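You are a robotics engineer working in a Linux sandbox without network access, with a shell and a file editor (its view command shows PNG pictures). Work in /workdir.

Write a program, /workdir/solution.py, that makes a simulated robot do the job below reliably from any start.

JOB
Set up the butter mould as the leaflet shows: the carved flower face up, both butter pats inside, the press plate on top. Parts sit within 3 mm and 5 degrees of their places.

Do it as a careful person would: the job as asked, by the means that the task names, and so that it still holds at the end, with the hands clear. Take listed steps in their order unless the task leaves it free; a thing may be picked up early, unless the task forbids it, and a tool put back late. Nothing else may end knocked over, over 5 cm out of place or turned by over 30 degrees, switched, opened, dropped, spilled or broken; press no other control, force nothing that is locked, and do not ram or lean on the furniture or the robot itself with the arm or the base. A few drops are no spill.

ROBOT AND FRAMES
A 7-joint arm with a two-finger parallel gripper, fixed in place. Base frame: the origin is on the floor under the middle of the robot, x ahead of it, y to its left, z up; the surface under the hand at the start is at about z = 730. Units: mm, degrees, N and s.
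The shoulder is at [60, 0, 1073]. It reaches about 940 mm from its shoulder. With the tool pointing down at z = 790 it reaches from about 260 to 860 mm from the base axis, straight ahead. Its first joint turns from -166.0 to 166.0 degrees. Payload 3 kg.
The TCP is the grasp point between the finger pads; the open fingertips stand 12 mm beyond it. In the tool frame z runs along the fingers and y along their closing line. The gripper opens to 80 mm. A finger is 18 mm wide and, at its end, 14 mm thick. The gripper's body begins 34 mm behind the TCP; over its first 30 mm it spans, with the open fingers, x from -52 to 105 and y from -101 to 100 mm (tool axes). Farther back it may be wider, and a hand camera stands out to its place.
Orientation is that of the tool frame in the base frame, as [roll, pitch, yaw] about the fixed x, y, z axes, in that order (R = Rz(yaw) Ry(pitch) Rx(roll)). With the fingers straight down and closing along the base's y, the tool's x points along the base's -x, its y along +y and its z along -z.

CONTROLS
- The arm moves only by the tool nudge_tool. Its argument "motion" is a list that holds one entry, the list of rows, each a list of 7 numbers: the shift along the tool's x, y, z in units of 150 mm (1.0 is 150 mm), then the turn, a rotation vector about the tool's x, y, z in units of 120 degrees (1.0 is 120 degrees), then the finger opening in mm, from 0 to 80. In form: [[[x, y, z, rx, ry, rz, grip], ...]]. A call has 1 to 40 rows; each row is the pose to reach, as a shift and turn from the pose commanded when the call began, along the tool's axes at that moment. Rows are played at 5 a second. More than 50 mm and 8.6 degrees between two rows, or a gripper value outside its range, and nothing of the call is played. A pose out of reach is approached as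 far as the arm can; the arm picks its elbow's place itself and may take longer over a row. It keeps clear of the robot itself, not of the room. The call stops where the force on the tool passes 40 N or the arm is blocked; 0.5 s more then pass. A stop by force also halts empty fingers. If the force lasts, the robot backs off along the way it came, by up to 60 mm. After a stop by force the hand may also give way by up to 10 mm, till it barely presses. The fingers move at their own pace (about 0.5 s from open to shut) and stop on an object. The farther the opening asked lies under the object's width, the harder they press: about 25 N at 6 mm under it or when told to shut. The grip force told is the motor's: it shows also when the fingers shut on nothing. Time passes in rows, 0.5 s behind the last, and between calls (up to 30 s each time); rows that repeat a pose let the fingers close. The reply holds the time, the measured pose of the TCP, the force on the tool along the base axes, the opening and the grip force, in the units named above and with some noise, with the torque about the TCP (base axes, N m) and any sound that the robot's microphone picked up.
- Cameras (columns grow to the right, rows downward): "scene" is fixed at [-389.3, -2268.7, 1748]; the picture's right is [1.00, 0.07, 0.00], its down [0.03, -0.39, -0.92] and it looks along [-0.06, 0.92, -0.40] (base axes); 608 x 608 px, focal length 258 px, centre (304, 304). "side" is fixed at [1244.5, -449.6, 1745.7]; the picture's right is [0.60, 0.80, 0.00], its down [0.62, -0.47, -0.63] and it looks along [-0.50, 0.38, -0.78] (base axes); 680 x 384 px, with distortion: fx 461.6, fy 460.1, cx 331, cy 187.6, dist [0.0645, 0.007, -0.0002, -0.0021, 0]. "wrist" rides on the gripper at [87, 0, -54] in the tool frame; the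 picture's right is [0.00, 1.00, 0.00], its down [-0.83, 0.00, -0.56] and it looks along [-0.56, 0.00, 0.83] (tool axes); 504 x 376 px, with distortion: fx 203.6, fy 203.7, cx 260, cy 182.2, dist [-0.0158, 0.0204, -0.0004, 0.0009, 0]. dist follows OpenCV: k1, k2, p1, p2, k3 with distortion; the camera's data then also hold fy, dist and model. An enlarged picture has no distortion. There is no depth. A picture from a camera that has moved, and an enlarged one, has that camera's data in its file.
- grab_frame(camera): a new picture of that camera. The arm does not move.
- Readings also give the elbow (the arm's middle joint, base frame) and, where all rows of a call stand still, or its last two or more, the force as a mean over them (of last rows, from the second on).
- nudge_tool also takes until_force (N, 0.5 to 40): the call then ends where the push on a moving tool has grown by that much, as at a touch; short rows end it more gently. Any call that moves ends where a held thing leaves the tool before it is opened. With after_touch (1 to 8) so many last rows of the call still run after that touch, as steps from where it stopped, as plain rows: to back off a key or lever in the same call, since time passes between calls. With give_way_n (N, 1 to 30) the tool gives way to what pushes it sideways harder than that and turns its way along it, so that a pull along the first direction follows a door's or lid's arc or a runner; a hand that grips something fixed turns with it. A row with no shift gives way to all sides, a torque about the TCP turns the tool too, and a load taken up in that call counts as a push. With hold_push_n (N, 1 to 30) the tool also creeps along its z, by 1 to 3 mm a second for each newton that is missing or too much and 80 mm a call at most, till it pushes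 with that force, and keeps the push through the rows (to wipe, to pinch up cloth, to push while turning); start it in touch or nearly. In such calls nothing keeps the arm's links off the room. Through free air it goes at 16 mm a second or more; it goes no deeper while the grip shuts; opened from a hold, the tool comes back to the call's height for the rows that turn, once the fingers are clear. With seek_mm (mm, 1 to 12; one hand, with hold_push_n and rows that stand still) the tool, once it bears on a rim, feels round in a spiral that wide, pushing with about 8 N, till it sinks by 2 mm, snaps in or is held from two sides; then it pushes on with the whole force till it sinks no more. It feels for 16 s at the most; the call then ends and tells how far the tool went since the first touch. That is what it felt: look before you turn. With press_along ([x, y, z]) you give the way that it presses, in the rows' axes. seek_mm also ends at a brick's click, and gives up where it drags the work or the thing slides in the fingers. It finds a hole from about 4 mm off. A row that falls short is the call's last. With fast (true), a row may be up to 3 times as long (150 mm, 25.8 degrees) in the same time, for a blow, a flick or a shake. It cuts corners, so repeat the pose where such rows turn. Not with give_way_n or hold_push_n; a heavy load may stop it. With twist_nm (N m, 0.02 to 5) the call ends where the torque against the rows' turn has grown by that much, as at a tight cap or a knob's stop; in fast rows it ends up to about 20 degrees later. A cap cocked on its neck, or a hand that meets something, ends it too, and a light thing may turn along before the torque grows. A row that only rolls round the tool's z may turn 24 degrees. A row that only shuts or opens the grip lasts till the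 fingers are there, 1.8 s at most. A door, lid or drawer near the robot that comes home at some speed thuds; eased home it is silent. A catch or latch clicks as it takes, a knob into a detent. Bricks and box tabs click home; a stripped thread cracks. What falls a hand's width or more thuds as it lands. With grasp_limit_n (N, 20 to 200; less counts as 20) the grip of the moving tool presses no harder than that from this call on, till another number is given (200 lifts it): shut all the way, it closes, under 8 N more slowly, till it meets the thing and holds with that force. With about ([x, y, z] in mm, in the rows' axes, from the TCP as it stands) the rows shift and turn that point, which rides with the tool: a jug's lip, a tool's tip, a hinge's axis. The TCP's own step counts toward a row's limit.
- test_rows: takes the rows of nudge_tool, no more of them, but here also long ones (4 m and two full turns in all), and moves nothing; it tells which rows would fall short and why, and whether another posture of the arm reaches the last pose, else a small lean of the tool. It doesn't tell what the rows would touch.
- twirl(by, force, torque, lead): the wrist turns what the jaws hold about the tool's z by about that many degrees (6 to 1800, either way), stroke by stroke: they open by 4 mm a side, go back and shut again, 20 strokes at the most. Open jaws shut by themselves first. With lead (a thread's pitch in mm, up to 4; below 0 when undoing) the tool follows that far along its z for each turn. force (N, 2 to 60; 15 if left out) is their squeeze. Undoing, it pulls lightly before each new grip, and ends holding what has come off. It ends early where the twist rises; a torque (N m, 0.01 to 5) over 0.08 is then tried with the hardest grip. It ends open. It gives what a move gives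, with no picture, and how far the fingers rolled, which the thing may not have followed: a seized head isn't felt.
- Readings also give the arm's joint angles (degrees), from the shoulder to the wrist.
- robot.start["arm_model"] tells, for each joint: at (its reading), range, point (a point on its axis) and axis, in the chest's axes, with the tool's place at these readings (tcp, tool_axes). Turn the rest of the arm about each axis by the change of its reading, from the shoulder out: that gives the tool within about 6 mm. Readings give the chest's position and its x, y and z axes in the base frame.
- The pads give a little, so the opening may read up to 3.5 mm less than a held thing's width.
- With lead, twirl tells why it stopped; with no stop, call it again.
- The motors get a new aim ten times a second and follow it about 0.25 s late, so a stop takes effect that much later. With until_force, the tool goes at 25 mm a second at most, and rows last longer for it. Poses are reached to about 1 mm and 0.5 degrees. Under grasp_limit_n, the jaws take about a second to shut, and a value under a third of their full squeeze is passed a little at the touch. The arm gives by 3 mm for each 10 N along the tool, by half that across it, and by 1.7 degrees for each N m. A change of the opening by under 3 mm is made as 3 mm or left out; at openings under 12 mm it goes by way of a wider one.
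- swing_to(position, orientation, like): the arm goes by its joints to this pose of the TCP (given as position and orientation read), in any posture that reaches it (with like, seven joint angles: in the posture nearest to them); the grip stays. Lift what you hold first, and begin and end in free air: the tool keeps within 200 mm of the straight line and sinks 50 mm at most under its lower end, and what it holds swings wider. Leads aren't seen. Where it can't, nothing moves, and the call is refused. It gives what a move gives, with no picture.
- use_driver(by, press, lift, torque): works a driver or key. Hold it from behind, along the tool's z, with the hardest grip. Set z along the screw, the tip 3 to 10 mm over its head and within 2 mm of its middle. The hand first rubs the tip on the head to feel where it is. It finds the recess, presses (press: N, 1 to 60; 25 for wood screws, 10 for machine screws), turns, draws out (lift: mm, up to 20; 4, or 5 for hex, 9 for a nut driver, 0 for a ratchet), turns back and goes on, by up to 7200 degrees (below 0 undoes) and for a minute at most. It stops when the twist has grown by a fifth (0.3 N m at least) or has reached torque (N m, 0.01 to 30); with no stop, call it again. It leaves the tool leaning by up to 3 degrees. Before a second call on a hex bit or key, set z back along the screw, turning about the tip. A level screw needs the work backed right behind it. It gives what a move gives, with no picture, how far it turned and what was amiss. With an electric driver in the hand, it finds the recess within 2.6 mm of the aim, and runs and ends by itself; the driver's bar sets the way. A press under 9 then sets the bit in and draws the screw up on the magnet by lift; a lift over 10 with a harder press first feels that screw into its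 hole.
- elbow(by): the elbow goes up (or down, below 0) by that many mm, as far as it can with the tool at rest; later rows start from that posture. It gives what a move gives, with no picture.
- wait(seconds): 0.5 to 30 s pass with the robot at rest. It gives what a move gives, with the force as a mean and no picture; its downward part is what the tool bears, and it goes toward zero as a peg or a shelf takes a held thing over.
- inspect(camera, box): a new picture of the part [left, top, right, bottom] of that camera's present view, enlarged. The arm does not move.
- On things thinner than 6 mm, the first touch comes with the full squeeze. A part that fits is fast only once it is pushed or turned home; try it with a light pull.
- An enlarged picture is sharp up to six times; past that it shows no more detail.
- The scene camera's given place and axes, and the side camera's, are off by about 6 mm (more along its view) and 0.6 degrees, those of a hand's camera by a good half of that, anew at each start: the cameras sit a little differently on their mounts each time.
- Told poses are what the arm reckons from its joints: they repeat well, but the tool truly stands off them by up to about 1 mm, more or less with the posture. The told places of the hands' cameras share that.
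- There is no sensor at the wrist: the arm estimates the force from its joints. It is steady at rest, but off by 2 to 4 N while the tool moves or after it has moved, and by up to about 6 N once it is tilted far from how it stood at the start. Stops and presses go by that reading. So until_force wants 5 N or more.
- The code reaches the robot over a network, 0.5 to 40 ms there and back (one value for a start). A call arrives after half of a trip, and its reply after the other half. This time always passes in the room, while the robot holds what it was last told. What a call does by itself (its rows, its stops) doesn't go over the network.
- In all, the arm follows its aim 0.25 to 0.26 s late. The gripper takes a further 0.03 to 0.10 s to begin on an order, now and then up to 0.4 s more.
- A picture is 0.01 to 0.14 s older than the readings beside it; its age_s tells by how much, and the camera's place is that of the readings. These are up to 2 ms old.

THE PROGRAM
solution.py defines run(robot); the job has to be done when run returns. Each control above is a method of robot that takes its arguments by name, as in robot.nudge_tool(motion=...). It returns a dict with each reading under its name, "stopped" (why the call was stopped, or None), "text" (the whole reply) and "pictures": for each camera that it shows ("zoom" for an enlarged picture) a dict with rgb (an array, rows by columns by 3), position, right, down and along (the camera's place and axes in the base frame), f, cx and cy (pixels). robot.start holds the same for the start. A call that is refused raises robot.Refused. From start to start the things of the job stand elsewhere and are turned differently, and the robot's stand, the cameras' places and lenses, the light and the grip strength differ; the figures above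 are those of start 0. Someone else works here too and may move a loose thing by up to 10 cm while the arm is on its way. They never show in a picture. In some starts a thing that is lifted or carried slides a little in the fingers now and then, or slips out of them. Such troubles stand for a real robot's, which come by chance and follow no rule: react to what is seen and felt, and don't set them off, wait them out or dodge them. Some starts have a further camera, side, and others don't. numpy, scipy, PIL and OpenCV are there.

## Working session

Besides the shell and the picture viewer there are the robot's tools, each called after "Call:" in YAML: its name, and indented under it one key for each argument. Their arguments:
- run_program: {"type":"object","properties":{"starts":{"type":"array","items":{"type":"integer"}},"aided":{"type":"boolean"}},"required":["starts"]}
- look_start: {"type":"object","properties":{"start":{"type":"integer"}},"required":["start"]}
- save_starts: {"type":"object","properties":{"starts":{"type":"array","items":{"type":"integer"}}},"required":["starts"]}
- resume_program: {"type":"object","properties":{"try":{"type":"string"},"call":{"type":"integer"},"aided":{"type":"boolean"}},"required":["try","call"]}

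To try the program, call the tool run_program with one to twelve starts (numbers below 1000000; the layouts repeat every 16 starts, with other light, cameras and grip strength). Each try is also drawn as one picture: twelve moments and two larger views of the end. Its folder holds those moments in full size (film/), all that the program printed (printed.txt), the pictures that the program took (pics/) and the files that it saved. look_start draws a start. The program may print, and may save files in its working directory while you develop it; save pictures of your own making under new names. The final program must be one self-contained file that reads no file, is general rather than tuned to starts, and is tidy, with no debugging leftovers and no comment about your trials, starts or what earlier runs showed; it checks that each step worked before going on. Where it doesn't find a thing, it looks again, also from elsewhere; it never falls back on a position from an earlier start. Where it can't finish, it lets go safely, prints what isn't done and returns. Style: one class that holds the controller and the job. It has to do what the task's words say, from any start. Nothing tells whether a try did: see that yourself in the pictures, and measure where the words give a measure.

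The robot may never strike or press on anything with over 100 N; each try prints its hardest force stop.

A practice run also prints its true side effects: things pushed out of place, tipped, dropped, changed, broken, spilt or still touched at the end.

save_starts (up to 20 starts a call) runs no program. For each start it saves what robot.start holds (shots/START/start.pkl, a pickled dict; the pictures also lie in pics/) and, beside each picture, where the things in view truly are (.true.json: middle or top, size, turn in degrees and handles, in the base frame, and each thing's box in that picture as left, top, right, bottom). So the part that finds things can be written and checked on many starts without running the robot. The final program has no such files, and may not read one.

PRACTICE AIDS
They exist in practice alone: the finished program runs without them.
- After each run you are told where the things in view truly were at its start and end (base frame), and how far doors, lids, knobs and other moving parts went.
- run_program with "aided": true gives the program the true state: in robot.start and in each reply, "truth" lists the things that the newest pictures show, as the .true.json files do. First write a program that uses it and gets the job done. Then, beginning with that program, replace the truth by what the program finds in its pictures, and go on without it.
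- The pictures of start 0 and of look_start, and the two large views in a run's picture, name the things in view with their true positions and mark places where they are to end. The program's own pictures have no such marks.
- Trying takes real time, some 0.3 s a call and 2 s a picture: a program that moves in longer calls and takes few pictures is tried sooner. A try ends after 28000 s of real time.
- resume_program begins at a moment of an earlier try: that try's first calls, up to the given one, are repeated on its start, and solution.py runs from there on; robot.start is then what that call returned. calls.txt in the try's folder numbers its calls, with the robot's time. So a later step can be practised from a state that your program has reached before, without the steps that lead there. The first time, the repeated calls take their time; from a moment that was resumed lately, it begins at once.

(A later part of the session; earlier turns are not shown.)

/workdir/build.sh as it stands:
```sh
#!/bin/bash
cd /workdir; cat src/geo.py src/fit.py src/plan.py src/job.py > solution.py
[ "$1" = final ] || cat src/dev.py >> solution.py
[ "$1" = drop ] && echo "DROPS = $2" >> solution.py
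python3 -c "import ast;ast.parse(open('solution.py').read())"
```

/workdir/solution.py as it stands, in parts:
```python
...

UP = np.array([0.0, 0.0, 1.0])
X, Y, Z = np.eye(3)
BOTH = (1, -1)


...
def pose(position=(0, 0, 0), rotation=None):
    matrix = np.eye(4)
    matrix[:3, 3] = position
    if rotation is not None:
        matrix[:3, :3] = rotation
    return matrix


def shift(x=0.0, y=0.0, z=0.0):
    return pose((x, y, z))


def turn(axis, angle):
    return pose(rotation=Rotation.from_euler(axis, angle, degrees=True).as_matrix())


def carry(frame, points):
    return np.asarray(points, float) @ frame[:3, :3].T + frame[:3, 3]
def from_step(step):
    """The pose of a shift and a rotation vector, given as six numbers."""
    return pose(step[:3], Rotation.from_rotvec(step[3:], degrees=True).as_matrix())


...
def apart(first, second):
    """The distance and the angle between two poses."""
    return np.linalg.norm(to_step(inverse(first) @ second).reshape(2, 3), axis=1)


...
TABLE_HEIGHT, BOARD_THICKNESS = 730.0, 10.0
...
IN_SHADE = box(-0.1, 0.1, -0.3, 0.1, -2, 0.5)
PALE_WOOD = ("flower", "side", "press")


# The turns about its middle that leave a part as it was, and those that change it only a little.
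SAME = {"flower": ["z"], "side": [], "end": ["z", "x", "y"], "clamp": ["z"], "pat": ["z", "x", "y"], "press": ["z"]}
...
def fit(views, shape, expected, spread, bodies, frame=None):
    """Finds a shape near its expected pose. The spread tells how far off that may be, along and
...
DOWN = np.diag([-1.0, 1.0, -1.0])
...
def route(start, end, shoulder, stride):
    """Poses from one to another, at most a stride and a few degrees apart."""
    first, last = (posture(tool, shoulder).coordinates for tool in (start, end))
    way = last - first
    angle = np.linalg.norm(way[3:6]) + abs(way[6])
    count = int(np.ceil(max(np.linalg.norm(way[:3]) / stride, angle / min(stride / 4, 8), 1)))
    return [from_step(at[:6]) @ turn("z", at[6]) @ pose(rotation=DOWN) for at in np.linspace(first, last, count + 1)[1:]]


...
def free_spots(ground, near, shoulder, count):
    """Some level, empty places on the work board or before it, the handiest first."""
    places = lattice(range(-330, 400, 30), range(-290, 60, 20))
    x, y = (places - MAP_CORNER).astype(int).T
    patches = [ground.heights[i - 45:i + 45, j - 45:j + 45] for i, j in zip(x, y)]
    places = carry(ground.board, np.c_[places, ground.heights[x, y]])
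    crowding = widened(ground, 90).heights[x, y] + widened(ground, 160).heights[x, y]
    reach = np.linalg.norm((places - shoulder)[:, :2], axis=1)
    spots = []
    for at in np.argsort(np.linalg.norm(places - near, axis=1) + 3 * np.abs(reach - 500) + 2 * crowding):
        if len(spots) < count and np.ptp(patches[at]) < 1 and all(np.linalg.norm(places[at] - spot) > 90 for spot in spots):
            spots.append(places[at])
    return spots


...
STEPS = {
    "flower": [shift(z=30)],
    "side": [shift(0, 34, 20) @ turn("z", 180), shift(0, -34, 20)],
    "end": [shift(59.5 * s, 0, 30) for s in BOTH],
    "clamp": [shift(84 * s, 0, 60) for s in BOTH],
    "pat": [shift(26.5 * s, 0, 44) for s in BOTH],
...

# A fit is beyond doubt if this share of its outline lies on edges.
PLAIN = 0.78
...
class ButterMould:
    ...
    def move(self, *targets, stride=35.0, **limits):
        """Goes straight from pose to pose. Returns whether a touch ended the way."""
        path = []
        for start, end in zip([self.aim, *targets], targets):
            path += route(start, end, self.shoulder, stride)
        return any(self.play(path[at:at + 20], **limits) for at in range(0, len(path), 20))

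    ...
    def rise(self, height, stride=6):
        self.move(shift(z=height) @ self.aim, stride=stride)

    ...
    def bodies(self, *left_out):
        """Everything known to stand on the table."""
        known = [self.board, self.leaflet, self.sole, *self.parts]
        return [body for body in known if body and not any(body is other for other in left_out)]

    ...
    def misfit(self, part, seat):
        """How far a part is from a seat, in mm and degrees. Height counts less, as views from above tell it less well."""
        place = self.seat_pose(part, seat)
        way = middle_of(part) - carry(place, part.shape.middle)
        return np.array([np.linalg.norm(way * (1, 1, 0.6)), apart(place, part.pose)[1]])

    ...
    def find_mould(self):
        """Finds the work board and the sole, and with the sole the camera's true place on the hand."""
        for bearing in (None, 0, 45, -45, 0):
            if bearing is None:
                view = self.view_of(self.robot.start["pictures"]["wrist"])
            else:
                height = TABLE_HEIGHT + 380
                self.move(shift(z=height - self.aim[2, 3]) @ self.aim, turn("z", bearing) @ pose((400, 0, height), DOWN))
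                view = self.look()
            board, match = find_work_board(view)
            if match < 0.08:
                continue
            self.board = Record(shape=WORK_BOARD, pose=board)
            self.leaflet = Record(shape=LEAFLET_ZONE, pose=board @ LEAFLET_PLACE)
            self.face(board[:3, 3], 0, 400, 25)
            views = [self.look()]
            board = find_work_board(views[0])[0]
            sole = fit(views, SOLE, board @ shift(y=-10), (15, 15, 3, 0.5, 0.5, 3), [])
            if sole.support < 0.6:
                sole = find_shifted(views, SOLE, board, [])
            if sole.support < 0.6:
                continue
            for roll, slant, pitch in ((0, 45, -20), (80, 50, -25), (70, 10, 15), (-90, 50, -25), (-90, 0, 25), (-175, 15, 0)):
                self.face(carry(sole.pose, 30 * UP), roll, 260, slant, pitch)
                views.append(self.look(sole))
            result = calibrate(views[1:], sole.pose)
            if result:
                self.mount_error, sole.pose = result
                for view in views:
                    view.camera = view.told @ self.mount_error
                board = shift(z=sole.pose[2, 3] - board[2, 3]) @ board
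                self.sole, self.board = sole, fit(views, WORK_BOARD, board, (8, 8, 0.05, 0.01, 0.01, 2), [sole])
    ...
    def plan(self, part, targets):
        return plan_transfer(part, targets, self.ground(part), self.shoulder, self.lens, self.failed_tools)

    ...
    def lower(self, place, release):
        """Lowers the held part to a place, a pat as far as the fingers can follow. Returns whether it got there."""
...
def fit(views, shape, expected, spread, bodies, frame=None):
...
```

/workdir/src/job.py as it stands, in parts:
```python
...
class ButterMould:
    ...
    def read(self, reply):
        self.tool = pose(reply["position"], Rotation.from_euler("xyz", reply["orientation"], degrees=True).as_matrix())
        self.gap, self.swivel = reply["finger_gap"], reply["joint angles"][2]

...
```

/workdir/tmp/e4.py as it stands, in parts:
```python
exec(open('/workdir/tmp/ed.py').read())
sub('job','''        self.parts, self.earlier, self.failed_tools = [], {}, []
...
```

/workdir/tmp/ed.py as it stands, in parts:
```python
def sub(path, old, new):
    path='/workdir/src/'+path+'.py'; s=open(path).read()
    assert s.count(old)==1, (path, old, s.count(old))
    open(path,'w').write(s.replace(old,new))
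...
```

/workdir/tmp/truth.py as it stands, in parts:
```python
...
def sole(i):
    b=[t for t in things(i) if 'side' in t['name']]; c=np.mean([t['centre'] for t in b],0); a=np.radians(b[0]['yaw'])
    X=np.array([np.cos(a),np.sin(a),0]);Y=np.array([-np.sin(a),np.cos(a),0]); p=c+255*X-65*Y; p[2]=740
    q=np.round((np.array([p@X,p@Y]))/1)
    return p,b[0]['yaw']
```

```bash
cd /workdir && sed -n 400,810p src/job.py
```

```text
        if not self.lacking():
            for view in chain(*scans.values()):
                add_depth(view, self.bodies())
                view.earlier = None
            self.earlier.update(scans)

    def scan_mould(self):
        """Scans the centre and follows the mould to where it stands. A part that is lacking may lie over it."""
        for _ in range(2):
            views = self.scan(CENTRE)
            if self.see_mould(views[1::2]):
                return views
            self.see_mould(views[::2], far=True)
        if not self.lacking():
            raise RuntimeError("the mould was not found")
        return views

    def first_survey(self):
        """Finds the mould, the parts and the leaflet."""
        views = self.find_mould()
        scans = {zone: self.scan(zone) for zone in ZONES[:3]}
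        self.discover(scans, fallen=False)
        self.find_leaflet([*views, *chain(*scans.values())])
        self.remember(scans)

    def survey(self, near):
        """Takes stock anew: at the mould, and then zone by zone, from a point outwards, until no part is lacking.

        A doubtful find counts only if no zone shows a better one.
        """
        scans = {CENTRE: self.scan_mould()}
        near = carry(inverse(self.board.pose), near)
        zones = sorted(ZONES, key=lambda zone: np.linalg.norm(near - zone) - zone[1])
        for zone in zones:
            scans[zone] = scans.get(zone) or self.scan(zone)
            self.check_loose(carry(self.board.pose, zone), scans[zone])
            self.discover(scans, least_support=PLAIN)
            if zone == zones[0] and not self.check_built(scans[CENTRE][1::2]):
                self.discover(scans, least_support=PLAIN)
            if not self.lacking():
                break
        self.discover(scans)
        self.remember(scans)

    def check_loose(self, middle, views):
        """Measures the loose parts round a point anew, and forgets those that are no longer there."""
        for part in self.loose(*STEPS):
            if np.linalg.norm(middle_of(part) - middle) < 260 and not self.on_mould(part):
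                there = self.confirm(part, views, (3, 3, 2, 2, 2, 3))
                if there:
                    self.level(part, views)
                elif there is False:
                    self.forget(part)

    def check_built(self, views):
        """Checks each part on the mould that others don't cover. Returns whether all of them are still there."""
        built, count = sorted(filter(self.on_mould, self.parts), key=step_of, reverse=True), len(self.parts)
        for part in built:
            if part.seat is None or all(other.kind != COVERED_BY.get(part.kind) for other in built):
                self.check_part(part, views)
        return len(self.parts) == count

    def check_mould(self):
        """Looks the mould over from three sides."""
        views = self.scan_mould()
        self.check_built(views[1::2])
        self.remember({CENTRE: views})

    def check_part(self, part, views):
        """Measures a part that was put in its seat, and notes whether it sits there."""
        place, others = part.pose, self.bodies(part)
        there = self.confirm(part, views, (2, 2, 1.5, 2, 2, 2))
        if there is False or there and part.support < 0.75:
            found = identify(part.kind, views, [place], (6, 6, 6, 7, 7, 6), others)
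            if found and (not there or found.support > max(part.support + 0.05, 0.82)):
                part.pose, part.support = found.pose, found.support
            elif not there:
                self.forget(part)
        self.note_seat(part)
        part.checks += 1

    def see_grip(self, view):
        """Measures how the held part lies in the hand."""
        part, others = self.held, self.bodies(self.held)
        shape, spreads = part.shape, np.array([(1.2, 0.6, 1.2, 0.4, 1.2, 0.4), (6, 0.6, 6, 0.4, 10, 0.4)])
        if part.kind == "press":
            spreads[:, [3, 5]] = 1.5
        if part.kind == "pat":
            spreads[0] = 4, 0.6, 4, 0.03, 0.03, 0.4
            give = np.abs(self.grip[1, :3]) * (self.width - self.gap - 0.3) / 2
            shape = make_shape(shape.bounds + [give, -give], bevel=shape.bevel)
        fits = [fit([view], shape, self.tool @ self.grip, spread, others, self.tool) for spread in spreads]
        found = fits[1] if fits[1].support > fits[0].support + 0.05 else fits[0]
        if found.support < 0.5:
            raise RuntimeError(f"the {NAMES[part.kind]} could not be made out in the hand")
        part.pose, self.grip = found.pose, inverse(self.tool) @ found.pose

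    def true_seat(self, kind, seat, view):
        """A seat's pose, fitted to the side boards where a view shows them."""
        nominal = self.sole.pose @ STEPS[kind][seat]
        if kind in ("flower", "side"):
            return nominal
        along = [STEPS[kind][seat][0, 3]] if kind in ("end", "clamp") else [-59.5, 59.5]
        meant, seen = [], []
        for board in self.seated("side"):
            found = fit([view], board.shape, board.pose, (0.7, 0.7, 0.3, 0.5, 0.1, 0.3), self.bodies(board))
            if found.support < 0.6:
                found = fit([view], board.shape, board.pose, (0.7, 0.5, 0.3, 1.3, 0.1, 0.3), self.bodies(board), board.pose)
            if found.points > 60 and found.support < 0.45:
                raise RuntimeError("a side board is out of place")
            points = [(x * STEPS["side"][board.seat][0, 0], 0, 76) for x in along]
            meant += list(carry(board.pose, points))
            seen += list(carry(found.pose, points))
        meant, seen = (np.array(points)[:, :2] @ [1, 1j] for points in (meant, seen))
        angle = np.angle(np.vdot(meant - meant.mean(), seen - seen.mean()), deg=True)
        return (shift(seen.mean().real, seen.mean().imag) @ turn("z", angle)
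                @ shift(-meant.mean().real, -meant.mean().imag) @ nominal)

    def see_work(self, seat):
        """Measures the held part and its seat in one picture. Returns the seat's pose, or None if the mould has gone."""
        self.held.pose = self.tool @ self.grip
        view = self.look(self.held, self.sole)
        self.see_grip(view)
        return self.true_seat(self.held.kind, seat, view) if self.see_mould([view]) else None

    def seek_mould(self):
        """Looks for the mould from higher up, with a part in the hand."""
        views = []
        self.rise(80, stride=15)
        for back in (0, 90):
            self.cross(pose(-back * unit((self.aim[:3, 3] - self.shoulder) * [1, 1, 0])) @ self.aim)
            self.held.pose = self.tool @ self.grip
            views.append(self.look())
        if not self.see_mould(views, far=True):
            raise RuntimeError("the mould is no longer where it was")

    # ------------------------------------------------------------ taking and putting down

    def plan(self, part, targets):
        return plan_transfer(part, targets, self.ground(part), self.shoulder, self.lens, self.failed_tools)

    def look_closely(self, part, tool):
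        """Measures a part from above a pose of the tool."""
        self.opening = 80.0
        self.travel(shift(z=corners_of(part)[:, 2].max() + 55 - tool[2, 3]) @ tool)
        views = [self.look(part)]
        if not self.confirm(part, views, (4, 4, 2, 3, 3, 3)):
            self.lose(part, "is no longer where it was")
        if part.kind in NEARLY_SQUARE and not part.racked and not self.on_mould(part):
            found = best_fit(part.kind, views, [part.pose], (1.5, 1.5, 1, 1, 1, 1), self.bodies(part))
            part.pose = found.pose if found else part.pose
        self.level(part, views)

    def pick(self, part, plan, targets):
        """Looks at a part from close by, takes it and lifts it. Returns the plan as carried out, if one is left."""
        name = NAMES[part.kind]
        for _ in range(3):
            self.look_closely(part, plan.tool)
            earlier, plan = plan, self.plan(part, targets)
            if not plan:
                return None
            if (apart(earlier.tool, plan.tool) < (25, 20)).all():
                break
        away = way_out(plan.tool[:3, 1])
        above = pose((corners_of(part)[:, 2].max() + 30 - plan.tool[2, 3]) * away) @ plan.tool
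        if apart(earlier.tool, plan.tool)[1] > 20:
            self.cross(above)
        self.set_opening(plan.opening)
        self.failed_tools.append(plan.tool)
        if self.feel(above, plan.tool) and apart(self.tool, plan.tool)[0] > 2.5:
            raise RuntimeError(f"the hand met something on its way to the {name}")
        self.set_opening(plan.width - (SOFT_SQUEEZE if part.kind == "pat" else FIRM_SQUEEZE))
        if not -4 < self.gap - plan.width < 3:
            self.set_opening(plan.opening)
            raise RuntimeError(f"the fingers missed the {name}")
        self.failed_tools.pop()
        self.grip = from_step(to_step(inverse(self.tool) @ plan.tool) * [1, 0, 1, 0, 1, 0]) @ inverse(plan.grip)
        self.held, self.width, self.way_back, part.racked = part, plan.width, away @ self.tool[:3, :3], False
        self.move(pose(18 * away) @ self.aim, stride=4)
        return plan

    def let_go(self, opening, away=UP):
        """Opens the fingers, draws them off the part in a direction, and lifts the hand."""
        part, self.held = self.held, None
        part.pose = self.tool @ self.grip
        self.set_opening(opening)
        for direction in (away, UP):
            distance = ((corners_of(part) - self.aim[:3, 3]) @ direction).max() + 20
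            if distance > 2:
                self.move(pose(distance * direction) @ self.aim, stride=6)
        self.opening = 80.0
        self.rise(45, stride=15)

    def set_down(self, target, release):
        """Stands the held part on a free spot and checks that it stays there."""
        part = self.held
        self.travel(shift(z=25) @ target @ inverse(self.grip))
        part.pose = self.tool @ self.grip
        self.see_grip(self.look(part))
        if not self.feel(shift(z=15) @ target @ inverse(self.grip)):
            self.land(target @ inverse(self.grip))
        self.let_go(release, unit(np.maximum(self.tool[:3, :3] @ self.way_back, (-1, -1, 0.05))))
        part.aside = True
        views = [self.look(part)]
        if not self.confirm(part, views, (4, 4, 3, 3, 3, 4)):
            self.lose(part, "did not stay where it was put")
        self.level(part, views)

    def carry_aside(self, part, stances):
        """Takes a part to a free spot in one of some stances. Returns whether there was a way."""
        targets = handy_places(part, stances, self.ground(part), self.shoulder, self.lens)
        plan = self.plan(part, targets)
        plan = plan and self.pick(part, plan, targets)
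        if plan:
            self.set_down(plan.target, plan.release)
        return plan is not None

    def slide(self, part, target=None):
        """Slides a low part with the fingertips, to a target or into the open. Returns whether there was a way."""
        for looked in (False, True):
            plan = plan_slide(part, self.ground(part), self.shoulder, self.lens, target)
            if not plan:
                return False
            if not looked:
                self.look_closely(part, plan.way[0])
        self.set_opening(plan.opening)
        if self.feel(*(shift(z=height) @ plan.way[0] for height in (25, 2.5))):
            raise RuntimeError(f"the hand met something on its way to the {NAMES[part.kind]}")
        for stretch in ([plan.way[0]] * 6, *np.array_split(plan.way, len(plan.way) // 20 + 1)):
            self.play(shift(z=self.aim[2, 3] - plan.way[0][2, 3]) @ stretch, press_along=(-self.aim[2, :3]).tolist(),
                      hold_push_n=SOFT_PUSH if part.kind == "pat" else FIRM_PUSH)
            if not -6 < plan.way[0][2, 3] - self.tool[2, 3] < plan.sinking + 6:
                break
        self.rise(20 + plan.sinking)
        self.opening = 80.0
        self.rise(50, stride=15)
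        views = [self.look(*(Record(shape=part.shape, pose=place) for place in plan.places))]
        found = identify(part.kind, views, plan.places, (8, 8, 1, 1, 1, 6), self.bodies(part))
        if not found:
            self.lose(part, "was not seen after sliding it")
        part.pose, part.support = found.pose, found.support
        self.level(part, views)
        return True

    def make_way(self, part):
        """Brings a part that can't go straight to its seat one step nearer to that."""
        choices = [] if part.aside and upright(part) else [[np.eye(4)]]
        if len(next_stances(part)) > 1:
            choices.append(next_stances(part))
        if not upright(part) and not part.aside:
            choices.append([stance_of(part)])
        if any(self.carry_aside(part, stances) for stances in choices) or self.slide(part):
            return
        for other in sorted(self.loose(*STEPS), key=lambda other: distance_between(part, other)):
            if 0 < distance_between(part, other) < 170 and not other.racked and not other.aside:
                if self.carry_aside(other, [stance_of(other)]) or self.slide(other):
                    return
        self.lose(part, "can't be taken as it lies")

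    def free_hand(self):
        """Puts down what is held, or opens the fingers a little, and lifts the hand."""
        part = self.held
        if not part:
            self.set_opening(min(self.gap + 8, 80))
            self.rise(max(TABLE_HEIGHT + 170 - self.aim[2, 3], 5), stride=10)
            return
        part.pose = self.tool @ self.grip
        ground = self.ground(part)
        places = spare_places(part, [stance_of(part)], ground, self.shoulder)
        plan = best_placing(part.shape, inverse(self.grip)[None], 0, self.width, places, with_margins(ground),
                            self.shoulder, self.lens)
        if np.isfinite(plan.cost):
            self.set_down(plan.target, plan.release)
        else:
            self.feel(shift(z=TABLE_HEIGHT - self.aim[2, 3]) @ self.aim)
            self.let_go(min(self.width + 8, 80))

    # ------------------------------------------------------------ building

    def seat_targets(self, kind, seat):
        lift = shift(z=PAT_FALL if kind == "pat" else 0)
        return [lift @ self.sole.pose @ STEPS[kind][seat] @ turned for turned in alike(kind)]

    def choose(self, kind):
        """The next part of a kind, its seat and the plan to take it there, such that the other is served well too."""
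        loose, seats = self.loose(kind), self.open_seats(kind)
        if not loose:
            raise RuntimeError(f"no {NAMES[kind]} was found")
        plans = {(index, seat): self.plan(part, self.seat_targets(kind, seat)) if upright(part) else None
                 for (index, part), seat in product(enumerate(loose), seats)}
        costs = {pair: plan.cost if plan else 100 for pair, plan in plans.items()}
        pairs = min((list(enumerate(order)) for order in permutations(seats, len(loose))),
                    key=lambda pairs: sum(costs[pair] for pair in pairs))
        index, seat = min(pairs, key=lambda pair: (not self.on_mould(loose[pair[0]]), costs[pair]))
        return loose[index], seat, plans[index, seat]

    def insert(self, plan, seat):
        """Works the held part into its seat and lowers it; backs out and tries anew where it catches."""
        part, kind = self.held, self.held.kind
        turned = min(alike(kind), key=lambda turned: apart(self.sole.pose @ STEPS[kind][seat] @ turned, plan.target)[1])
        place = None
        for attempt in range(6):
            way = [at @ turned for at in way_in(kind, attempt)]
            above = shift(z=max(32 - ENTRIES[kind][1][0][2], 15)) @ way[0]
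            if place is None:
                self.cross(self.sole.pose @ STEPS[kind][seat] @ above @ inverse(self.grip))
                place = self.see_work(seat)
            if place is None:
                self.seek_mould()
                continue
            for at in (above, way[0]):
                if place is not None and not self.feel(place @ at @ inverse(self.grip)):
                    place = self.see_work(seat)
            if place is not None and not self.feel(*(place @ at @ inverse(self.grip) for at in way), force=2 * TOUCH):
                place = self.see_work(seat)
                if place is not None and (apart(place @ way[-1], part.pose) < 2.8).all() and self.lower(place @ turned, plan.release):
                    return
            self.rise(max((self.sole.pose @ STEPS[kind][seat] @ above)[2, 3] - (self.aim @ self.grip)[2, 3], 3), stride=4)
        raise RuntimeError(f"the {NAMES[kind]} would not go in")

    def lower(self, place, release):
        """Lowers the held part to a place, a pat as far as the fingers can follow. Returns whether it got there."""
        if self.held.kind == "pat":
            tool = levelled(place, place[:3, 3]) @ inverse(self.grip)
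            ground = widened(self.ground(self.held), 1)
            goal = shift(z=1.5 - headroom(ground, tool, hand_points(release, self.lens))) @ tool
            self.feel(goal)
        else:
            way = (place - self.aim @ self.grip)[:3, 3]
            goal = pose(way if self.held.kind == "press" else way * UP) @ self.aim
            self.land(goal)
        return self.tool[2, 3] - goal[2, 3] < 2.5

    def check_placed(self, part, seat):
        """Looks whether a part sits in its seat."""
        part.pose = self.seat_pose(part, seat)
        self.check_mould()
        if part.seat is None:
            raise RuntimeError(f"the {NAMES[part.kind]} does not sit in its place")

    def advance(self, kind):
        """Puts one more part of a kind in its place, or makes way for that."""
        for part, seat in product(self.loose(kind), self.open_seats(kind)):
            place = self.seat_pose(part, seat)
            sunk = kind == "pat" and abs(middle_of(part)[2] - carry(place, part.shape.middle)[2]) < 2.5
            if sunk and upright(part) and self.misfit(part, seat)[0] < 29 and self.slide(part, place):
                return self.check_placed(part, seat)
        for part in sorted(filter(self.on_mould, self.parts), key=step_of, reverse=True):
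            if part.kind != kind and (part.seat is None or (kind, part.kind) == ("side", "end")):
                part.seat = None
                self.make_way(part)
                return self.check_mould()
        part, seat, plan = self.choose(kind)
        plan = plan and self.pick(part, plan, self.seat_targets(kind, seat))
        if not plan:
            return self.make_way(part)
        self.insert(plan, seat)
        self.let_go(plan.release)
        return self.check_placed(part, seat)

    def undone(self):
        return [kind for kind in STEPS if self.open_seats(kind)]

    def build(self, near):
        """Takes stock and does the steps that are left."""
        if not self.sole:
            self.first_survey()
        if self.lacking() or near is not None:
            self.survey(self.tool[:3, 3] if near is None else near)
        for _ in range(30):
            if not self.undone():
                return
            self.advance(self.undone()[0])
        raise RuntimeError("the work makes no headway")

    def work(self):
        """Does the job, going on after setbacks, and leaves the hand empty and clear."""
        near = None
        for _ in range(PATIENCE):
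            try:
                if self.held or self.aim[2, 3] < TABLE_HEIGHT + 165:
                    self.free_hand()
                self.build(near)
                break
            except (RuntimeError, self.robot.Refused) as setback:
                print(f"Setback: {setback}.")
                near = self.tool[:3, 3]
        self.withdraw()
        if self.undone():
            print("Not done:", ", ".join(NAMES[kind] for kind in self.undone()))
        else:
            print("The butter mould is set up.")

    def withdraw(self):
        for _ in range(3):
            try:
                self.free_hand()
                if not self.held:
                    return
            except (RuntimeError, self.robot.Refused) as setback:
                print(f"Setback: {setback}.")


def run(robot):
    ButterMould(robot).work()
```

```bash
cd /workdir && cat src/dev.py; cat tmp/brief.sh; cat tmp/ed.py
```

```text
# ================================================================ development logging
import pickle, time, traceback
np.set_printoptions(precision=2, suppress=True, linewidth=220)
_log = open("log.txt", "w")
_rec = dict(views=[], fits=[])
def LOG(*a):
    print(*a, file=_log, flush=True)
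_names = {id(v): k for k, v in SHAPES.items()}
_names.update({id(SOLE): "sole", id(LEAFLET): "leaflet", id(LEAFLET_ZONE): "zone", id(WORK_BOARD): "board"})
_fit = fit
_job = None
def rel(T):
    return to_step(inverse(_job.sole.pose) @ T) if _job.sole else to_step(T)
def fit(views, shape, expected, spread, bodies, frame=None):
    r = _fit(views, shape, expected, spread, bodies, frame)
    ids = [v.id for v in views]
    name = _names.get(id(shape), "mould")
    _rec["fits"].append(dict(views=ids, name=name, pose=r.pose.copy(), expected=expected.copy(), support=r.support, spread=spread,
                             shape=dict(vars(shape)) if name == "mould" and len(_rec["fits"]) < 3000 else None,
                             frame=frame, bodies=[(_names.get(id(b.shape)), b.pose.copy()) for b in bodies]))
    LOG(f"      fit#{len(_rec['fits'])-1}", name, "v", ids if len(ids) < 5 else f"{ids[0]}..{ids[-1]}", *([] if name == "mould" else [rel(r.pose)]), "d", to_step(inverse(expected) @ r.pose), f"s={r.support:.2f} e={r.error:.2f} n={r.points}")
    return r
def _wrap(name, show):
    f = getattr(ButterMould, name)
    def g(self, *a, **k):
        if name not in ("plan", "misfit", "see_work"):
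            LOG(f"> {name}", *[x if isinstance(x, (str, int, float)) else getattr(x, "kind", "") for x in a], f"t={self.time:.0f} call={_calls[0]} cpu={time.process_time() - _t0:.0f}")
        try:
            r = f(self, *a, **k)
        except Exception as e:
            LOG(f"! {name}: {e!r}")
            raise
        t = show and show(self, a, r)
        if t: LOG(f"< {name}", t)
        return r
    setattr(ButterMould, name, g)
def _plan(p):
    return "none" if not p else f"cost={p.cost:.2f} grip={to_step(p.grip @ pose(rotation=DOWN))} w={p.width} open={p.opening} rel={p.release} target={rel(p.target)}"
for _n, _s in dict(find_mould=lambda s, a, r: f"{to_step(s.sole.pose)} E={to_step(s.mount_error)} tint={s.sole_tint} board={rel(s.board.pose)}",
                   survey=lambda s, a, r: "".join(f"\n   {p.kind} {rel(p.pose)} seat={p.seat} racked={p.racked}" for p in s.parts),
                   first_survey=lambda s, a, r: "".join(f"\n   {p.kind} {rel(p.pose)} seat={p.seat} racked={p.racked}" for p in s.parts),
                   find_loose=lambda s, a, r: f"{a[0]} " + (f"{rel(r.pose)} mid {middle_of(r)} s={r.support:.2f} c={r.colour:.2f} e={r.error:.2f} n={r.points}" if r else "None"),
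                   plan=lambda s, a, r: _plan(r), pick=lambda s, a, r: f"gap={s.gap} at {to_step(a[0].pose)}", insert=lambda s, a, r: f"held at {rel(s.tool @ s.grip)}",
                   see_work=lambda s, a, r: f"seat {None if r is None else rel(r)} grip {to_step(inverse(s.grip) @ pose(rotation=DOWN))}",
                   lower=lambda s, a, r: f"{r} {rel(s.tool @ s.grip)}", misfit=lambda s, a, r: f"{a[0].kind} {r}" if r[0] < 15 else "",
                   let_go=None, advance=None, build=None, make_way=None, carry_aside=lambda s, a, r: f"{r}", slide=lambda s, a, r: f"{r} {rel(a[0].pose)}",
                   set_down=None, free_hand=None, check_mould=None, seek_mould=None, check_placed=None).items():
    _wrap(_n, _s)
_read = ButterMould.read
def read(self, reply):
    _read(self, reply); self.time = reply["time"]; self.reply = reply
ButterMould.read = read
_play = ButterMould.play
def play(self, path, **limits):
    try:
        return _play(self, path, **limits)
    finally:
        r = self.reply; p = posture(self.tool, self.shoulder)
        LOG("    play", len(path), *[k[0] for k in limits], rel(self.tool)[:3], "err", to_step(inverse(path[-1]) @ self.tool)[:3], f"gap={self.gap} g={r['grasp_force']} F={r['contact_force']} str={p.stretch:.0f} J={[round(j) for j in r['joint angles']]}", (r["stopped"] or "")[:60],
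            *[l[:100] for l in r["text"].split("\n") if any(w in l for w in ("sound", "heard", "thud", "reach", "microphone"))])
ButterMould.play = play
_view_of = ButterMould.view_of
def view_of(self, picture):
    v = _view_of(self, picture); v.id = len(_rec["views"])
    d = dict(picture); d["rgb"] = cv2.imencode(".png", d["rgb"])[1]
    _rec["views"].append(dict(d, tool=self.tool, gap=self.gap, joints=self.reply["joint angles"]))
    return v
ButterMould.view_of = view_of
_calls = [0]
def _counted(robot):
    def count(f):
        def g(**k):
            _calls[0] += 1
            return f(**k)
        return g
    return Record(start=robot.start, Refused=robot.Refused, **{n: count(getattr(robot, n)) for n in ("nudge_tool", "inspect", "elbow", "wait")})
_build = ButterMould.build
def build(self, near):
    _rec.setdefault("states", {})[_calls[0]] = pickle.dumps({k: v for k, v in vars(self).items() if k not in ("robot", "reply", "earlier")})
    _rec.setdefault("earlier", {})[_calls[0]] = {z: [(v.id, v.camera, v.bodies) for v in vs] for z, vs in self.earlier.items()}
    return _build(self, near)
ButterMould.build = build
_remember = ButterMould.remember
def remember(self, scans):
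    _remember(self, scans)
    for v in chain(*scans.values()):
        v.bodies = [(_names.get(id(b.shape)), b.pose.copy()) for b in self.bodies()]
ButterMould.remember = remember
_find_loose = ButterMould.find_loose
def find_loose(self, kind, views, fallen):
    if fallen:
        _rec.setdefault("searches", []).append(dict(kind=kind, call=_calls[0], state=pickle.dumps({k: v for k, v in vars(self).items() if k not in ("robot", "reply", "earlier")}),
            views=[(v.id, v.camera, v.earlier and (v.earlier.id, v.earlier.camera, v.earlier.bodies)) for v in views]))
    return _find_loose(self, kind, views, fallen)
ButterMould.find_loose = find_loose
_t0 = time.process_time()
def run(robot):
    global _job, PATIENCE
    PATIENCE = 16
    _job = ButterMould(_counted(robot))
    try:
        _job.work()
    except Exception as e:
        LOG(traceback.format_exc()); print("CRASHED", repr(e))
    _rec.update(E=_job.mount_error, tint=_job.sole_tint, sole=_job.sole and _job.sole.pose, mount=_job.mount, board=_job.board and _job.board.pose)
    pickle.dump(_rec, open("rec.pkl", "wb"))
    print("views", len(_rec["views"]), f"cpu {time.process_time() - _t0:.0f}")
# forced drops, for practising the recovery
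DROPS, FAR = {}, 0.3
_cross = ButterMould.cross
def cross(self, target):
    if not self.held or self.held.kind not in DROPS or _dropped.get(self.held.kind):
        return _cross(self, target)
    rng = np.random.default_rng(int(abs(self.shoulder.sum() * 1e3 + self.robot.start["pictures"]["wrist"]["f"] * 1e3 + self.sole.pose[0, 3] * 100)) + len(_dropped))
    _dropped[self.held.kind] = True
    if rng.random() > DROPS[self.held.kind]:
        return _cross(self, target)
    way = route(self.aim, target, self.shoulder, 12)
    share = rng.uniform(0.25, 0.9) if rng.random() < FAR else rng.uniform(0, 0.25)
    mid = way[int(share * len(way))]
    _cross(self, shift(z=max(target[2, 3] - mid[2, 3], 0)) @ mid)
    self.move(self.aim @ turn("x", rng.uniform(-15, 15)) @ turn("y", rng.uniform(-8, 8)))
    part, self.held = self.held, None
    self.set_opening(80.0)
    self.lose(part, "was dropped for practice")
_dropped = {}
ButterMould.cross = cross
#!/bin/bash
grep -v "^    play\|^      fit" /workdir/runs/$1/log.txt | cut -c1-${2:-170} | grep -v "^> find_loose\|^> discover\|^< plan\|^> let_go\|^> lower\|^> insert\|^> pick\|^< insert\|^! advance\|^! build"
def sub(path, old, new):
    path='/workdir/src/'+path+'.py'; s=open(path).read()
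    assert s.count(old)==1, (path, old, s.count(old))
    open(path,'w').write(s.replace(old,new))
def between(path, start, end, new):
    path='/workdir/src/'+path+'.py'; s=open(path).read()
    assert s.count(start)==1, (path, start, s.count(start))
    i=s.index(start); j=s.index(end,i+len(start)) if end else len(s)
    open(path,'w').write(s[:i]+new+s[j:])
```

```bash
cd /workdir && ./build.sh final && awk 'length>120{print FILENAME": "FNR": "length}' src/geo.py src/fit.py src/plan.py src/job.py; cat > tmp/unused.py <<'E'
import ast,re,sys
s=open('/workdir/solution.py').read()
t=ast.parse(s)
names=set()
for n in ast.walk(t):
    if isinstance(n,(ast.FunctionDef,ast.ClassDef)): names.add(n.name)
for n in t.body:
    if isinstance(n,ast.Assign):
        for x in n.targets:
            for y in ast.walk(x):
                if isinstance(y,ast.Name): names.add(y.id)
    if isinstance(n,(ast.Import,ast.ImportFrom)):
        for a in n.names: names.add(a.asname or a.name)
uses={}
for n in ast.walk(t):
    if isinstance(n,ast.Name) and isinstance(n.ctx,ast.Load): uses[n.id]=uses.get(n.id,0)+1
    if isinstance(n,ast.Attribute) and isinstance(n.ctx,ast.Load): uses[n.attr]=uses.get(n.attr,0)+1
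print('unused',[n for n in names if n not in uses])
# unused locals / args
for f in ast.walk(t):
    if isinstance(f,ast.FunctionDef):
        st={n.id for n in ast.walk(f) if isinstance(n,ast.Name) and isinstance(n.ctx,ast.Store)}|{a.arg for a in f.args.args}
        ld={n.id for n in ast.walk(f) if isinstance(n,ast.Name) and isinstance(n.ctx,ast.Load)}
        if st-ld-{'_'}: print(f.name, st-ld-{'_'})
at={n.attr for n in ast.walk(t) if isinstance(n,ast.Attribute) and isinstance(n.ctx,ast.Store)}
kw={k.arg for n in ast.walk(t) if isinstance(n,ast.Call) and getattr(n.func,'id','')=='Record' for k in n.keywords}
print('attrs',[a for a in at|kw if a not in uses])
E
python3 tmp/unused.py
```

```text
src/plan.py: 49: 121
src/plan.py: 104: 124
src/job.py: 201: 122
src/job.py: 261: 121
src/job.py: 276: 127
src/job.py: 507: 124
src/job.py: 519: 121
src/job.py: 715: 134
src/job.py: 717: 122
unused ['run', '__init__']
attrs []
```

```bash
cd /workdir && cp -r src old/src_030 && cat > tmp/e5.py <<'E'
exec(open('/workdir/tmp/ed.py').read())
sub('geo', '''UP = np.array([0.0, 0.0, 1.0])
X, Y, Z = np.eye(3)
''', '''X, Y, Z = np.eye(3)
UP = Z
''')
sub('geo', '''as_matrix())

# ---------------------------------------------------------------- the hand''', '''as_matrix())


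# ---------------------------------------------------------------- the hand''')
sub('geo', '''PALE_WOOD = ("flower", "side", "press")


''', '''PALE_WOOD = ("flower", "side", "press")

''')
sub('plan', '''    return [from_step(at[:6]) @ turn("z", at[6]) @ pose(rotation=DOWN) for at in np.linspace(first, last, count + 1)[1:]]
''', '''    stations = np.linspace(first, last, count + 1)[1:]
    return [from_step(at[:6]) @ turn("z", at[6]) @ pose(rotation=DOWN) for at in stations]
''')
sub('plan', '''        if len(spots) < count and np.ptp(patches[at]) < 1 and all(np.linalg.norm(places[at] - spot) > 90 for spot in spots):
            spots.append(places[at])
''', '''        if len(spots) == count:
            break
        if np.ptp(patches[at]) < 1 and all(np.linalg.norm(places[at] - spot) > 90 for spot in spots):
            spots.append(places[at])
''')
sub('job', '''"""How far a part is from a seat, in mm and degrees. Height counts less, as views from above tell it less well."""''',
 '''"""How far a part is from a seat, in mm and degrees. Height counts less: views from above tell it poorly."""''')
sub('job', '''                height = TABLE_HEIGHT + 380
                self.move(shift(z=height - self.aim[2, 3]) @ self.aim, turn("z", bearing) @ pose((400, 0, height), DOWN))
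''', '''                lookout = turn("z", bearing) @ pose((400, 0, TABLE_HEIGHT + 380), DOWN)
                self.move(shift(z=lookout[2, 3] - self.aim[2, 3]) @ self.aim, lookout)
''')
sub('job', '''            for roll, slant, pitch in ((0, 45, -20), (80, 50, -25), (70, 10, 15), (-90, 50, -25), (-90, 0, 25), (-175, 15, 0)):
''', '''            for roll, slant, pitch in ALL_ROUND:
''')
sub('job', '''# A fit is beyond doubt''', '''# The views that the camera is calibrated with: the last joint's angle, the sight's slant and the tool's pitch.
ALL_ROUND = ((0, 45, -20), (80, 50, -25), (70, 10, 15), (-90, 50, -25), (-90, 0, 25), (-175, 15, 0))

# A fit is beyond doubt''')
sub('job', '''            found = fit([view], board.shape, board.pose, (0.7, 0.7, 0.3, 0.5, 0.1, 0.3), self.bodies(board))
            if found.support < 0.6:
                found = fit([view], board.shape, board.pose, (0.7, 0.5, 0.3, 1.3, 0.1, 0.3), self.bodies(board), board.pose)
''', '''            others = self.bodies(board)
            found = fit([view], board.shape, board.pose, (0.7, 0.7, 0.3, 0.5, 0.1, 0.3), others)
            if found.support < 0.6:
                found = fit([view], board.shape, board.pose, (0.7, 0.5, 0.3, 1.3, 0.1, 0.3), others, board.pose)
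''')
sub('job', '''        """Measures the held part and its seat in one picture. Returns the seat's pose, or None if the mould has gone."""''',
'''        """Measures the held part and its seat in one picture. Returns the seat's pose; None if the mould has gone."""''')
sub('job', '''                if place is not None and (apart(place @ way[-1], part.pose) < 2.8).all() and self.lower(place @ turned, plan.release):
                    return
            self.rise(max((self.sole.pose @ STEPS[kind][seat] @ above)[2, 3] - (self.aim @ self.grip)[2, 3], 3), stride=4)
''', '''                entered = place is not None and (apart(place @ way[-1], part.pose) < 2.8).all()
                if entered and self.lower(place @ turned, plan.release):
                    return
            depth = (self.sole.pose @ STEPS[kind][seat] @ above - self.aim @ self.grip)[2, 3]
            self.rise(max(depth, 3), stride=4)
''')
E
python3 tmp/e5.py && ./build.sh final && awk 'length>120{print FILENAME": "FNR": "length}' solution.py; python3 tmp/unused.py; ./build.sh drop "dict(end=1, clamp=1, side=1, flower=1, pat=1, press=1)"
```

```text
unused ['__init__', 'run']
attrs []
Traceback (most recent call last):
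  File "/workdir/tmp/e5.py", line 7, in <module>
    sub('geo', '''as_matrix())
    ~~~^^^^^^^^^^^^^^^^^^^^^^^
    
    
    ...<2 lines>...
    
    
    # ---------------------------------------------------------------- the hand''')
    ^^^^^^^^^^^^^^^^^^^^^^^^^^^^^^^^^^^^^^^^^^^^^^^^^^^^^^^^^^^^^^^^^^^^^^^^^^^^^^^
  File "<string>", line 3, in sub
AssertionError: ('/workdir/src/geo.py', 'as_matrix())\n\n# ---------------------------------------------------------------- the hand', 0)
```

```bash
cd /workdir && cp old/src_030/*.py src/ && head -5 src/fit.py | cat -A | cut -c1-90 && python3 - <<'E'
s=open('/workdir/tmp/e5.py').read()
i=s.index("sub('geo', '''as_matrix())"); j=s.index("sub('geo', '''PALE_WOOD")
s=s[:i]+s[j:]
open('/workdir/tmp/e5.py','w').write(s)
E
python3 tmp/e5.py && for f in fit plan job; do python3 - $f <<'E'
import sys
p='/workdir/src/%s.py'%sys.argv[1]; s=open(p).read().lstrip('\n'); open(p,'w').write('\n\n'+s)
E
done; ./build.sh final && awk 'length>120{print FILENAME": "FNR": "length}' solution.py; python3 tmp/unused.py; grep -n -B3 "^# -----" solution.py | cat -A | cut -c1-60 | head -60; ./build.sh drop "dict(end=1, clamp=1, side=1, flower=1, pat=1, press=1)"
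```

```text
$
# ---------------------------------------------------------------- the hand$
$
def hand_boxes(gap, lens):$
    """The hand in the tool frame, for a finger opening and the camera's place."""$
unused ['run', '__init__']
attrs []
20-BOTH = (1, -1)$
21-$
22-$
23:# -------------------------------------------------------
--$
89-    return np.stack(np.meshgrid(*axes, indexing="ij"), -1
90-$
91-$
92:# -------------------------------------------------------
--$
194-    return pose(foot - depth * UP) @ rotation @ pose(-sh
195-$
196-$
197:# ------------------------------------------------------
--$
256-    return pose(rotation=Rotation.align_vectors([UP], [u
257-$
258-$
259:# ------------------------------------------------------
--$
271-    return np.array([*boxes, box(-13, 21, -13, 13, -30, 
272-$
273-$
274:# ------------------------------------------------------
--$
486-    return from_step(steps[:6]), sole @ from_step(steps[
487-$
488-$
489:# ------------------------------------------------------
--$
691-    return max(fits, key=lambda found: found.support * m
692-$
693-$
694:# ------------------------------------------------------
--$
742-    return [from_step(at[:6]) @ turn("z", at[6]) @ pose(
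743-$
744-$
745:# ------------------------------------------------------
--$
801-    return spots$
802-$
803-$
804:# ------------------------------------------------------
--$
1005-    return None$
1006-$
1007-$
1008:# -----------------------------------------------------
```

Call:
run_program:
  starts: [17,19,18,25]

```text
start 17: the program ran to its end; ended at 2962 s after 1472 calls; force stops 0; side effects: none; picture: runs/031_start17/film.png
truly, at the start (base frame, mm): carved flower plate middle [647.0, 470.0, 747.0], turned -45.0 degrees; grooved side board middle [277.0, 765.0, 780.0], turned -45.0 degrees; dark end board middle [160.0, 738.0, 775.0], turned -45.0 degrees; red clamp middle [527.0, 257.0, 761.0], turned -111.0 degrees; butter pat middle [513.0, 377.0, 761.0], turned 130.0 degrees; grooved side board middle [316.0, 805.0, 780.0], turned -45.0 degrees; dark end board middle [200.0, 698.0, 775.0], turned -45.0 degrees; red clamp middle [717.0, 297.0, 761.0], turned 119.0 degrees; butter pat middle [558.0, 441.0, 761.0], turned -109.0 degrees; knobbed press plate middle [783.0, 399.0, 767.0], turned 167.0 degrees; butter mould sole middle [431.0, 559.0, 758.0], turned -45.0 degrees; blue work board middle [438.0, 566.0, 743.0], turned -45.0 degrees; breakfast tray middle [520.0, 237.0, 580.0], turned -45.0 degrees
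truly, at the end (base frame, mm): carved flower plate middle [434.0, 563.0, 777.0], turned 135.0 degrees; grooved side board middle [459.0, 588.0, 798.0], turned 135.0 degrees; dark end board middle [476.0, 522.0, 802.0], turned 135.0 degrees; red clamp middle [493.0, 506.0, 826.0], turned -45.0 degrees; butter pat middle [453.0, 546.0, 805.0], turned 135.0 degrees; grooved side board middle [410.0, 539.0, 798.0], turned -45.0 degrees; dark end board middle [392.0, 605.0, 802.0], turned 135.0 degrees; red clamp middle [375.0, 623.0, 826.0], turned 135.0 degrees; butter pat middle [413.0, 581.0, 805.0], turned 135.0 degrees; knobbed press plate middle [435.0, 565.0, 853.0], turned 135.0 degrees; butter mould sole middle [434.0, 563.0, 758.0], turned -45.0 degrees; blue work board middle [438.0, 566.0, 743.0], turned -45.0 degrees; butter mould leaflet middle [655.0, 735.0, 863.0], turned -46.0 degrees
truly, parts that move: pink tartlet box right lid wing turns from 90 (shut) to 0 (open) degrees: 0 at the start, 0 to 0 on the way, 0 at the end
Setback: the flower plate was dropped for practice.
Setback: the side board was dropped for practice.
Setback: the end board was dropped for practice.
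Setback: the fingers missed the end board.
Setback: the fingers missed the end board.
Setback: the fingers missed the end board.
Setback: a side board is out of place.
Setback: the end board can't be taken as it lies.
Setback: the butter pat was dropped for practice.
Setback: the end board can't be taken as it lies.
Setback: the end board can't be taken as it lies.
Setback: the arm fell short of a pose.
Setback: the clamp was dropped for practice.
Setback: the press plate was dropped for practice.
The butter mould is set up.
views 419 cpu 676

start 19: the program ran to its end; ended at 3365 s after 1443 calls; force stops 0; side effects: none; picture: runs/031_start19/film.png
truly, at the start (base frame, mm): carved flower plate middle [682.0, 435.0, 747.0], turned -45.0 degrees; grooved side board middle [313.0, 730.0, 780.0], turned -45.0 degrees; dark end board middle [196.0, 702.0, 775.0], turned -45.0 degrees; red clamp middle [588.0, 320.0, 766.0], turned 40.0 degrees; butter pat middle [498.0, 266.0, 751.0], turned -145.0 degrees; grooved side board middle [352.0, 769.0, 780.0], turned -45.0 degrees; dark end board middle [235.0, 663.0, 775.0], turned -45.0 degrees; red clamp middle [679.0, 240.0, 766.0], turned -45.0 degrees; butter pat middle [626.0, 371.0, 761.0], turned -45.0 degrees; knobbed press plate middle [817.0, 378.0, 767.0], turned -49.0 degrees; breakfast tray middle [555.0, 202.0, 580.0], turned -45.0 degrees
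truly, at the end (base frame, mm): carved flower plate middle [466.0, 522.0, 777.0], turned 135.0 degrees; grooved side board middle [489.0, 547.0, 798.0], turned 135.0 degrees; dark end board middle [423.0, 565.0, 802.0], turned -46.0 degrees; red clamp middle [562.0, 296.0, 748.0], turned -139.0 degrees; butter pat middle [498.0, 266.0, 751.0], turned -145.0 degrees; grooved side board middle [441.0, 499.0, 798.0], turned -45.0 degrees; dark end board middle [507.0, 481.0, 803.0], turned -45.0 degrees; red clamp middle [514.0, 361.0, 748.0], turned 173.0 degrees; butter pat middle [626.0, 371.0, 761.0], turned -45.0 degrees; knobbed press plate middle [817.0, 378.0, 767.0], turned -49.0 degrees; butter mould sole middle [466.0, 522.0, 758.0], turned -45.0 degrees; blue work board middle [474.0, 530.0, 743.0], turned -45.0 degrees; butter mould leaflet middle [651.0, 713.0, 863.0], turned -44.0 degrees; breakfast tray middle [555.0, 202.0, 580.0], turned -45.0 degrees
truly, parts that move: pink tartlet box right side turns from 90 (shut) to 0 (open) degrees: 0 at the start, 0 to 0 on the way, 0 at the end
Setback: the flower plate was dropped for practice.
Setback: the side board was dropped for practice.
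Setback: the hand met something on its way to the side board.
Setback: the side board is no longer where it was.
Setback: the side board is no longer where it was.
Setback: the side board is no longer where it was.
Setback: the side board is no longer where it was.
Setback: the side board is no longer where it was.
Setback: the end board was dropped for practice.
Setback: the end board can't be taken as it lies.
Setback: the hand met something on its way to the end board.
Setback: the arm fell short of a pose.
Setback: the end board does not sit in its place.
Setback: the end board can't be taken as it lies.
Setback: the end board would not go in.
Setback: the clamp was dropped for practice.
Not done: clamp, butter pat, press plate
views 440 cpu 1773

start 18: the program ran to its end; ended at 1962 s after 858 calls; force stops 0; side effects: none; picture: runs/031_start18/film.png
truly, at the start (base frame, mm): carved flower plate middle [747.0, -197.0, 747.0], turned -19.0 degrees; grooved side board middle [687.0, 295.0, 780.0], turned -90.0 degrees; dark end board middle [585.0, 358.0, 775.0], turned -90.0 degrees; red clamp middle [600.0, -260.0, 766.0], turned -90.0 degrees; butter pat middle [527.0, -194.0, 761.0], turned 51.0 degrees; grooved side board middle [743.0, 295.0, 780.0], turned -90.0 degrees; dark end board middle [585.0, 302.0, 775.0], turned -90.0 degrees; red clamp middle [549.0, -352.0, 761.0], turned -10.0 degrees; butter pat middle [617.0, -164.0, 761.0], turned 17.0 degrees; knobbed press plate middle [730.0, -290.0, 767.0], turned 0.0 degrees; breakfast tray middle [485.0, -250.0, 580.0], turned -90.0 degrees; butter mould sole middle [650.0, 40.0, 758.0], turned -90.0 degrees
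truly, at the end (base frame, mm): carved flower plate middle [651.0, 40.0, 777.0], turned 90.0 degrees; grooved side board middle [686.0, 40.0, 798.0], turned 90.0 degrees; dark end board middle [652.0, -19.0, 803.0], turned -90.0 degrees; red clamp middle [600.0, -260.0, 766.0], turned -90.0 degrees; butter pat middle [527.0, -194.0, 761.0], turned 51.0 degrees; grooved side board middle [618.0, 40.0, 798.0], turned -90.0 degrees; dark end board middle [389.0, 368.0, 735.0], turned 126.0 degrees; red clamp middle [549.0, -352.0, 761.0], turned -10.0 degrees; butter pat middle [617.0, -164.0, 761.0], turned 17.0 degrees; knobbed press plate middle [730.0, -290.0, 767.0], turned 0.0 degrees; checked napkin middle [572.0, 597.0, 752.0], its own corners [[527.0, 673.0, 746.0], [492.0, 543.0, 730.0], [648.0, 492.0, 730.0], [658.0, 626.0, 730.0]], 29% lying open; blue t-shirt middle [753.0, 586.0, 762.0], its own corners (two of the hem, then the upper outer ends) [[728.0, 585.0, 737.0], [758.0, 570.0, 732.0], [814.0, 502.0, 731.0], [749.0, 674.0, 731.0]], the middle of its top edge [797.0, 615.0, 731.0], 20% lying open; blue work board middle [660.0, 40.0, 743.0], turned -90.0 degrees; butter mould sole middle [652.0, 40.0, 758.0], turned -90.0 degrees
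truly, parts that move: pink tartlet box right side turns from 90 (shut) to 0 (open) degrees: 0 at the start, 0 to 0 on the way, 0 at the end
Setback: the flower plate was dropped for practice.
Setback: the side board was dropped for practice.
Setback: the end board was dropped for practice.
Setback: the side board is no longer where it was.
Setback: the end board can't be taken as it lies.
Setback: the end board can't be taken as it lies.
Setback: the end board can't be taken as it lies.
Setback: the end board can't be taken as it lies.
Setback: the end board can't be taken as it lies.
Setback: the end board can't be taken as it lies.
Setback: the end board can't be taken as it lies.
Setback: the end board can't be taken as it lies.
Setback: the end board can't be taken as it lies.
Setback: the end board can't be taken as it lies.
Setback: the end board can't be taken as it lies.
Setback: the end board can't be taken as it lies.
Not done: end board, clamp, butter pat, press plate
views 251 cpu 788

start 25: the program ran to its end; ended at 2072 s after 1135 calls; force stops 1, the hardest at 48 N; side effects: none; picture: runs/031_start25/film.png
truly, at the start (base frame, mm): carved flower plate middle [755.0, -185.0, 747.0], turned 91.0 degrees; grooved side board middle [687.0, 295.0, 780.0], turned -90.0 degrees; dark end board middle [585.0, 358.0, 775.0], turned -90.0 degrees; red clamp middle [485.0, -112.0, 756.0], turned -5.0 degrees; butter pat middle [573.0, -136.0, 761.0], turned 94.0 degrees; grooved side board middle [743.0, 295.0, 780.0], turned -90.0 degrees; dark end board middle [585.0, 302.0, 775.0], turned -90.0 degrees; red clamp middle [600.0, -310.0, 766.0], turned -90.0 degrees; butter pat middle [655.0, -180.0, 761.0], turned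 -90.0 degrees; knobbed press plate middle [780.0, -338.0, 767.0], turned 150.0 degrees; butter mould sole middle [650.0, 40.0, 758.0], turned -90.0 degrees; blue work board middle [660.0, 40.0, 743.0], turned -90.0 degrees
truly, at the end (base frame, mm): grooved side board middle [682.0, 44.0, 798.0], turned 90.0 degrees; dark end board middle [646.0, -16.0, 803.0], turned -90.0 degrees; red clamp middle [647.0, -39.0, 826.0], turned 90.0 degrees; butter pat middle [647.0, 17.0, 805.0], turned 90.0 degrees; grooved side board middle [613.0, 44.0, 798.0], turned -90.0 degrees; dark end board middle [647.0, 103.0, 802.0], turned -90.0 degrees; red clamp middle [647.0, 127.0, 826.0], turned -91.0 degrees; butter pat middle [648.0, 70.0, 805.0], turned -90.0 degrees; knobbed press plate middle [649.0, 45.0, 853.0], turned -90.0 degrees; butter mould sole middle [647.0, 43.0, 758.0], turned -90.0 degrees; blue work board middle [663.0, 41.0, 743.0], turned -90.0 degrees; butter mould leaflet middle [926.0, 24.0, 863.0], turned -91.0 degrees
truly, parts that move: pink tartlet box lid turns from 90 (shut) to 0 (open) degrees: 0 at the start, 0 to 0 on the way, 0 at the end
Setback: the flower plate was dropped for practice.
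Setback: the side board was dropped for practice.
Setback: the end board was dropped for practice.
Setback: the end board can't be taken as it lies.
Setback: the arm was stopped: stopped in row 7: the force on the tool passed its limit at 48 N (the readings are from after the stop); the commanded pose is now the measured one.
Setback: the clamp was dropped for practice.
Setback: the arm fell short of a pose.
Setback: the butter pat was dropped for practice.
Setback: the end board can't be taken as it lies.
Setback: the butter pat does not sit in its place.
Setback: the press plate was dropped for practice.
The butter mould is set up.
views 326 cpu 445
```

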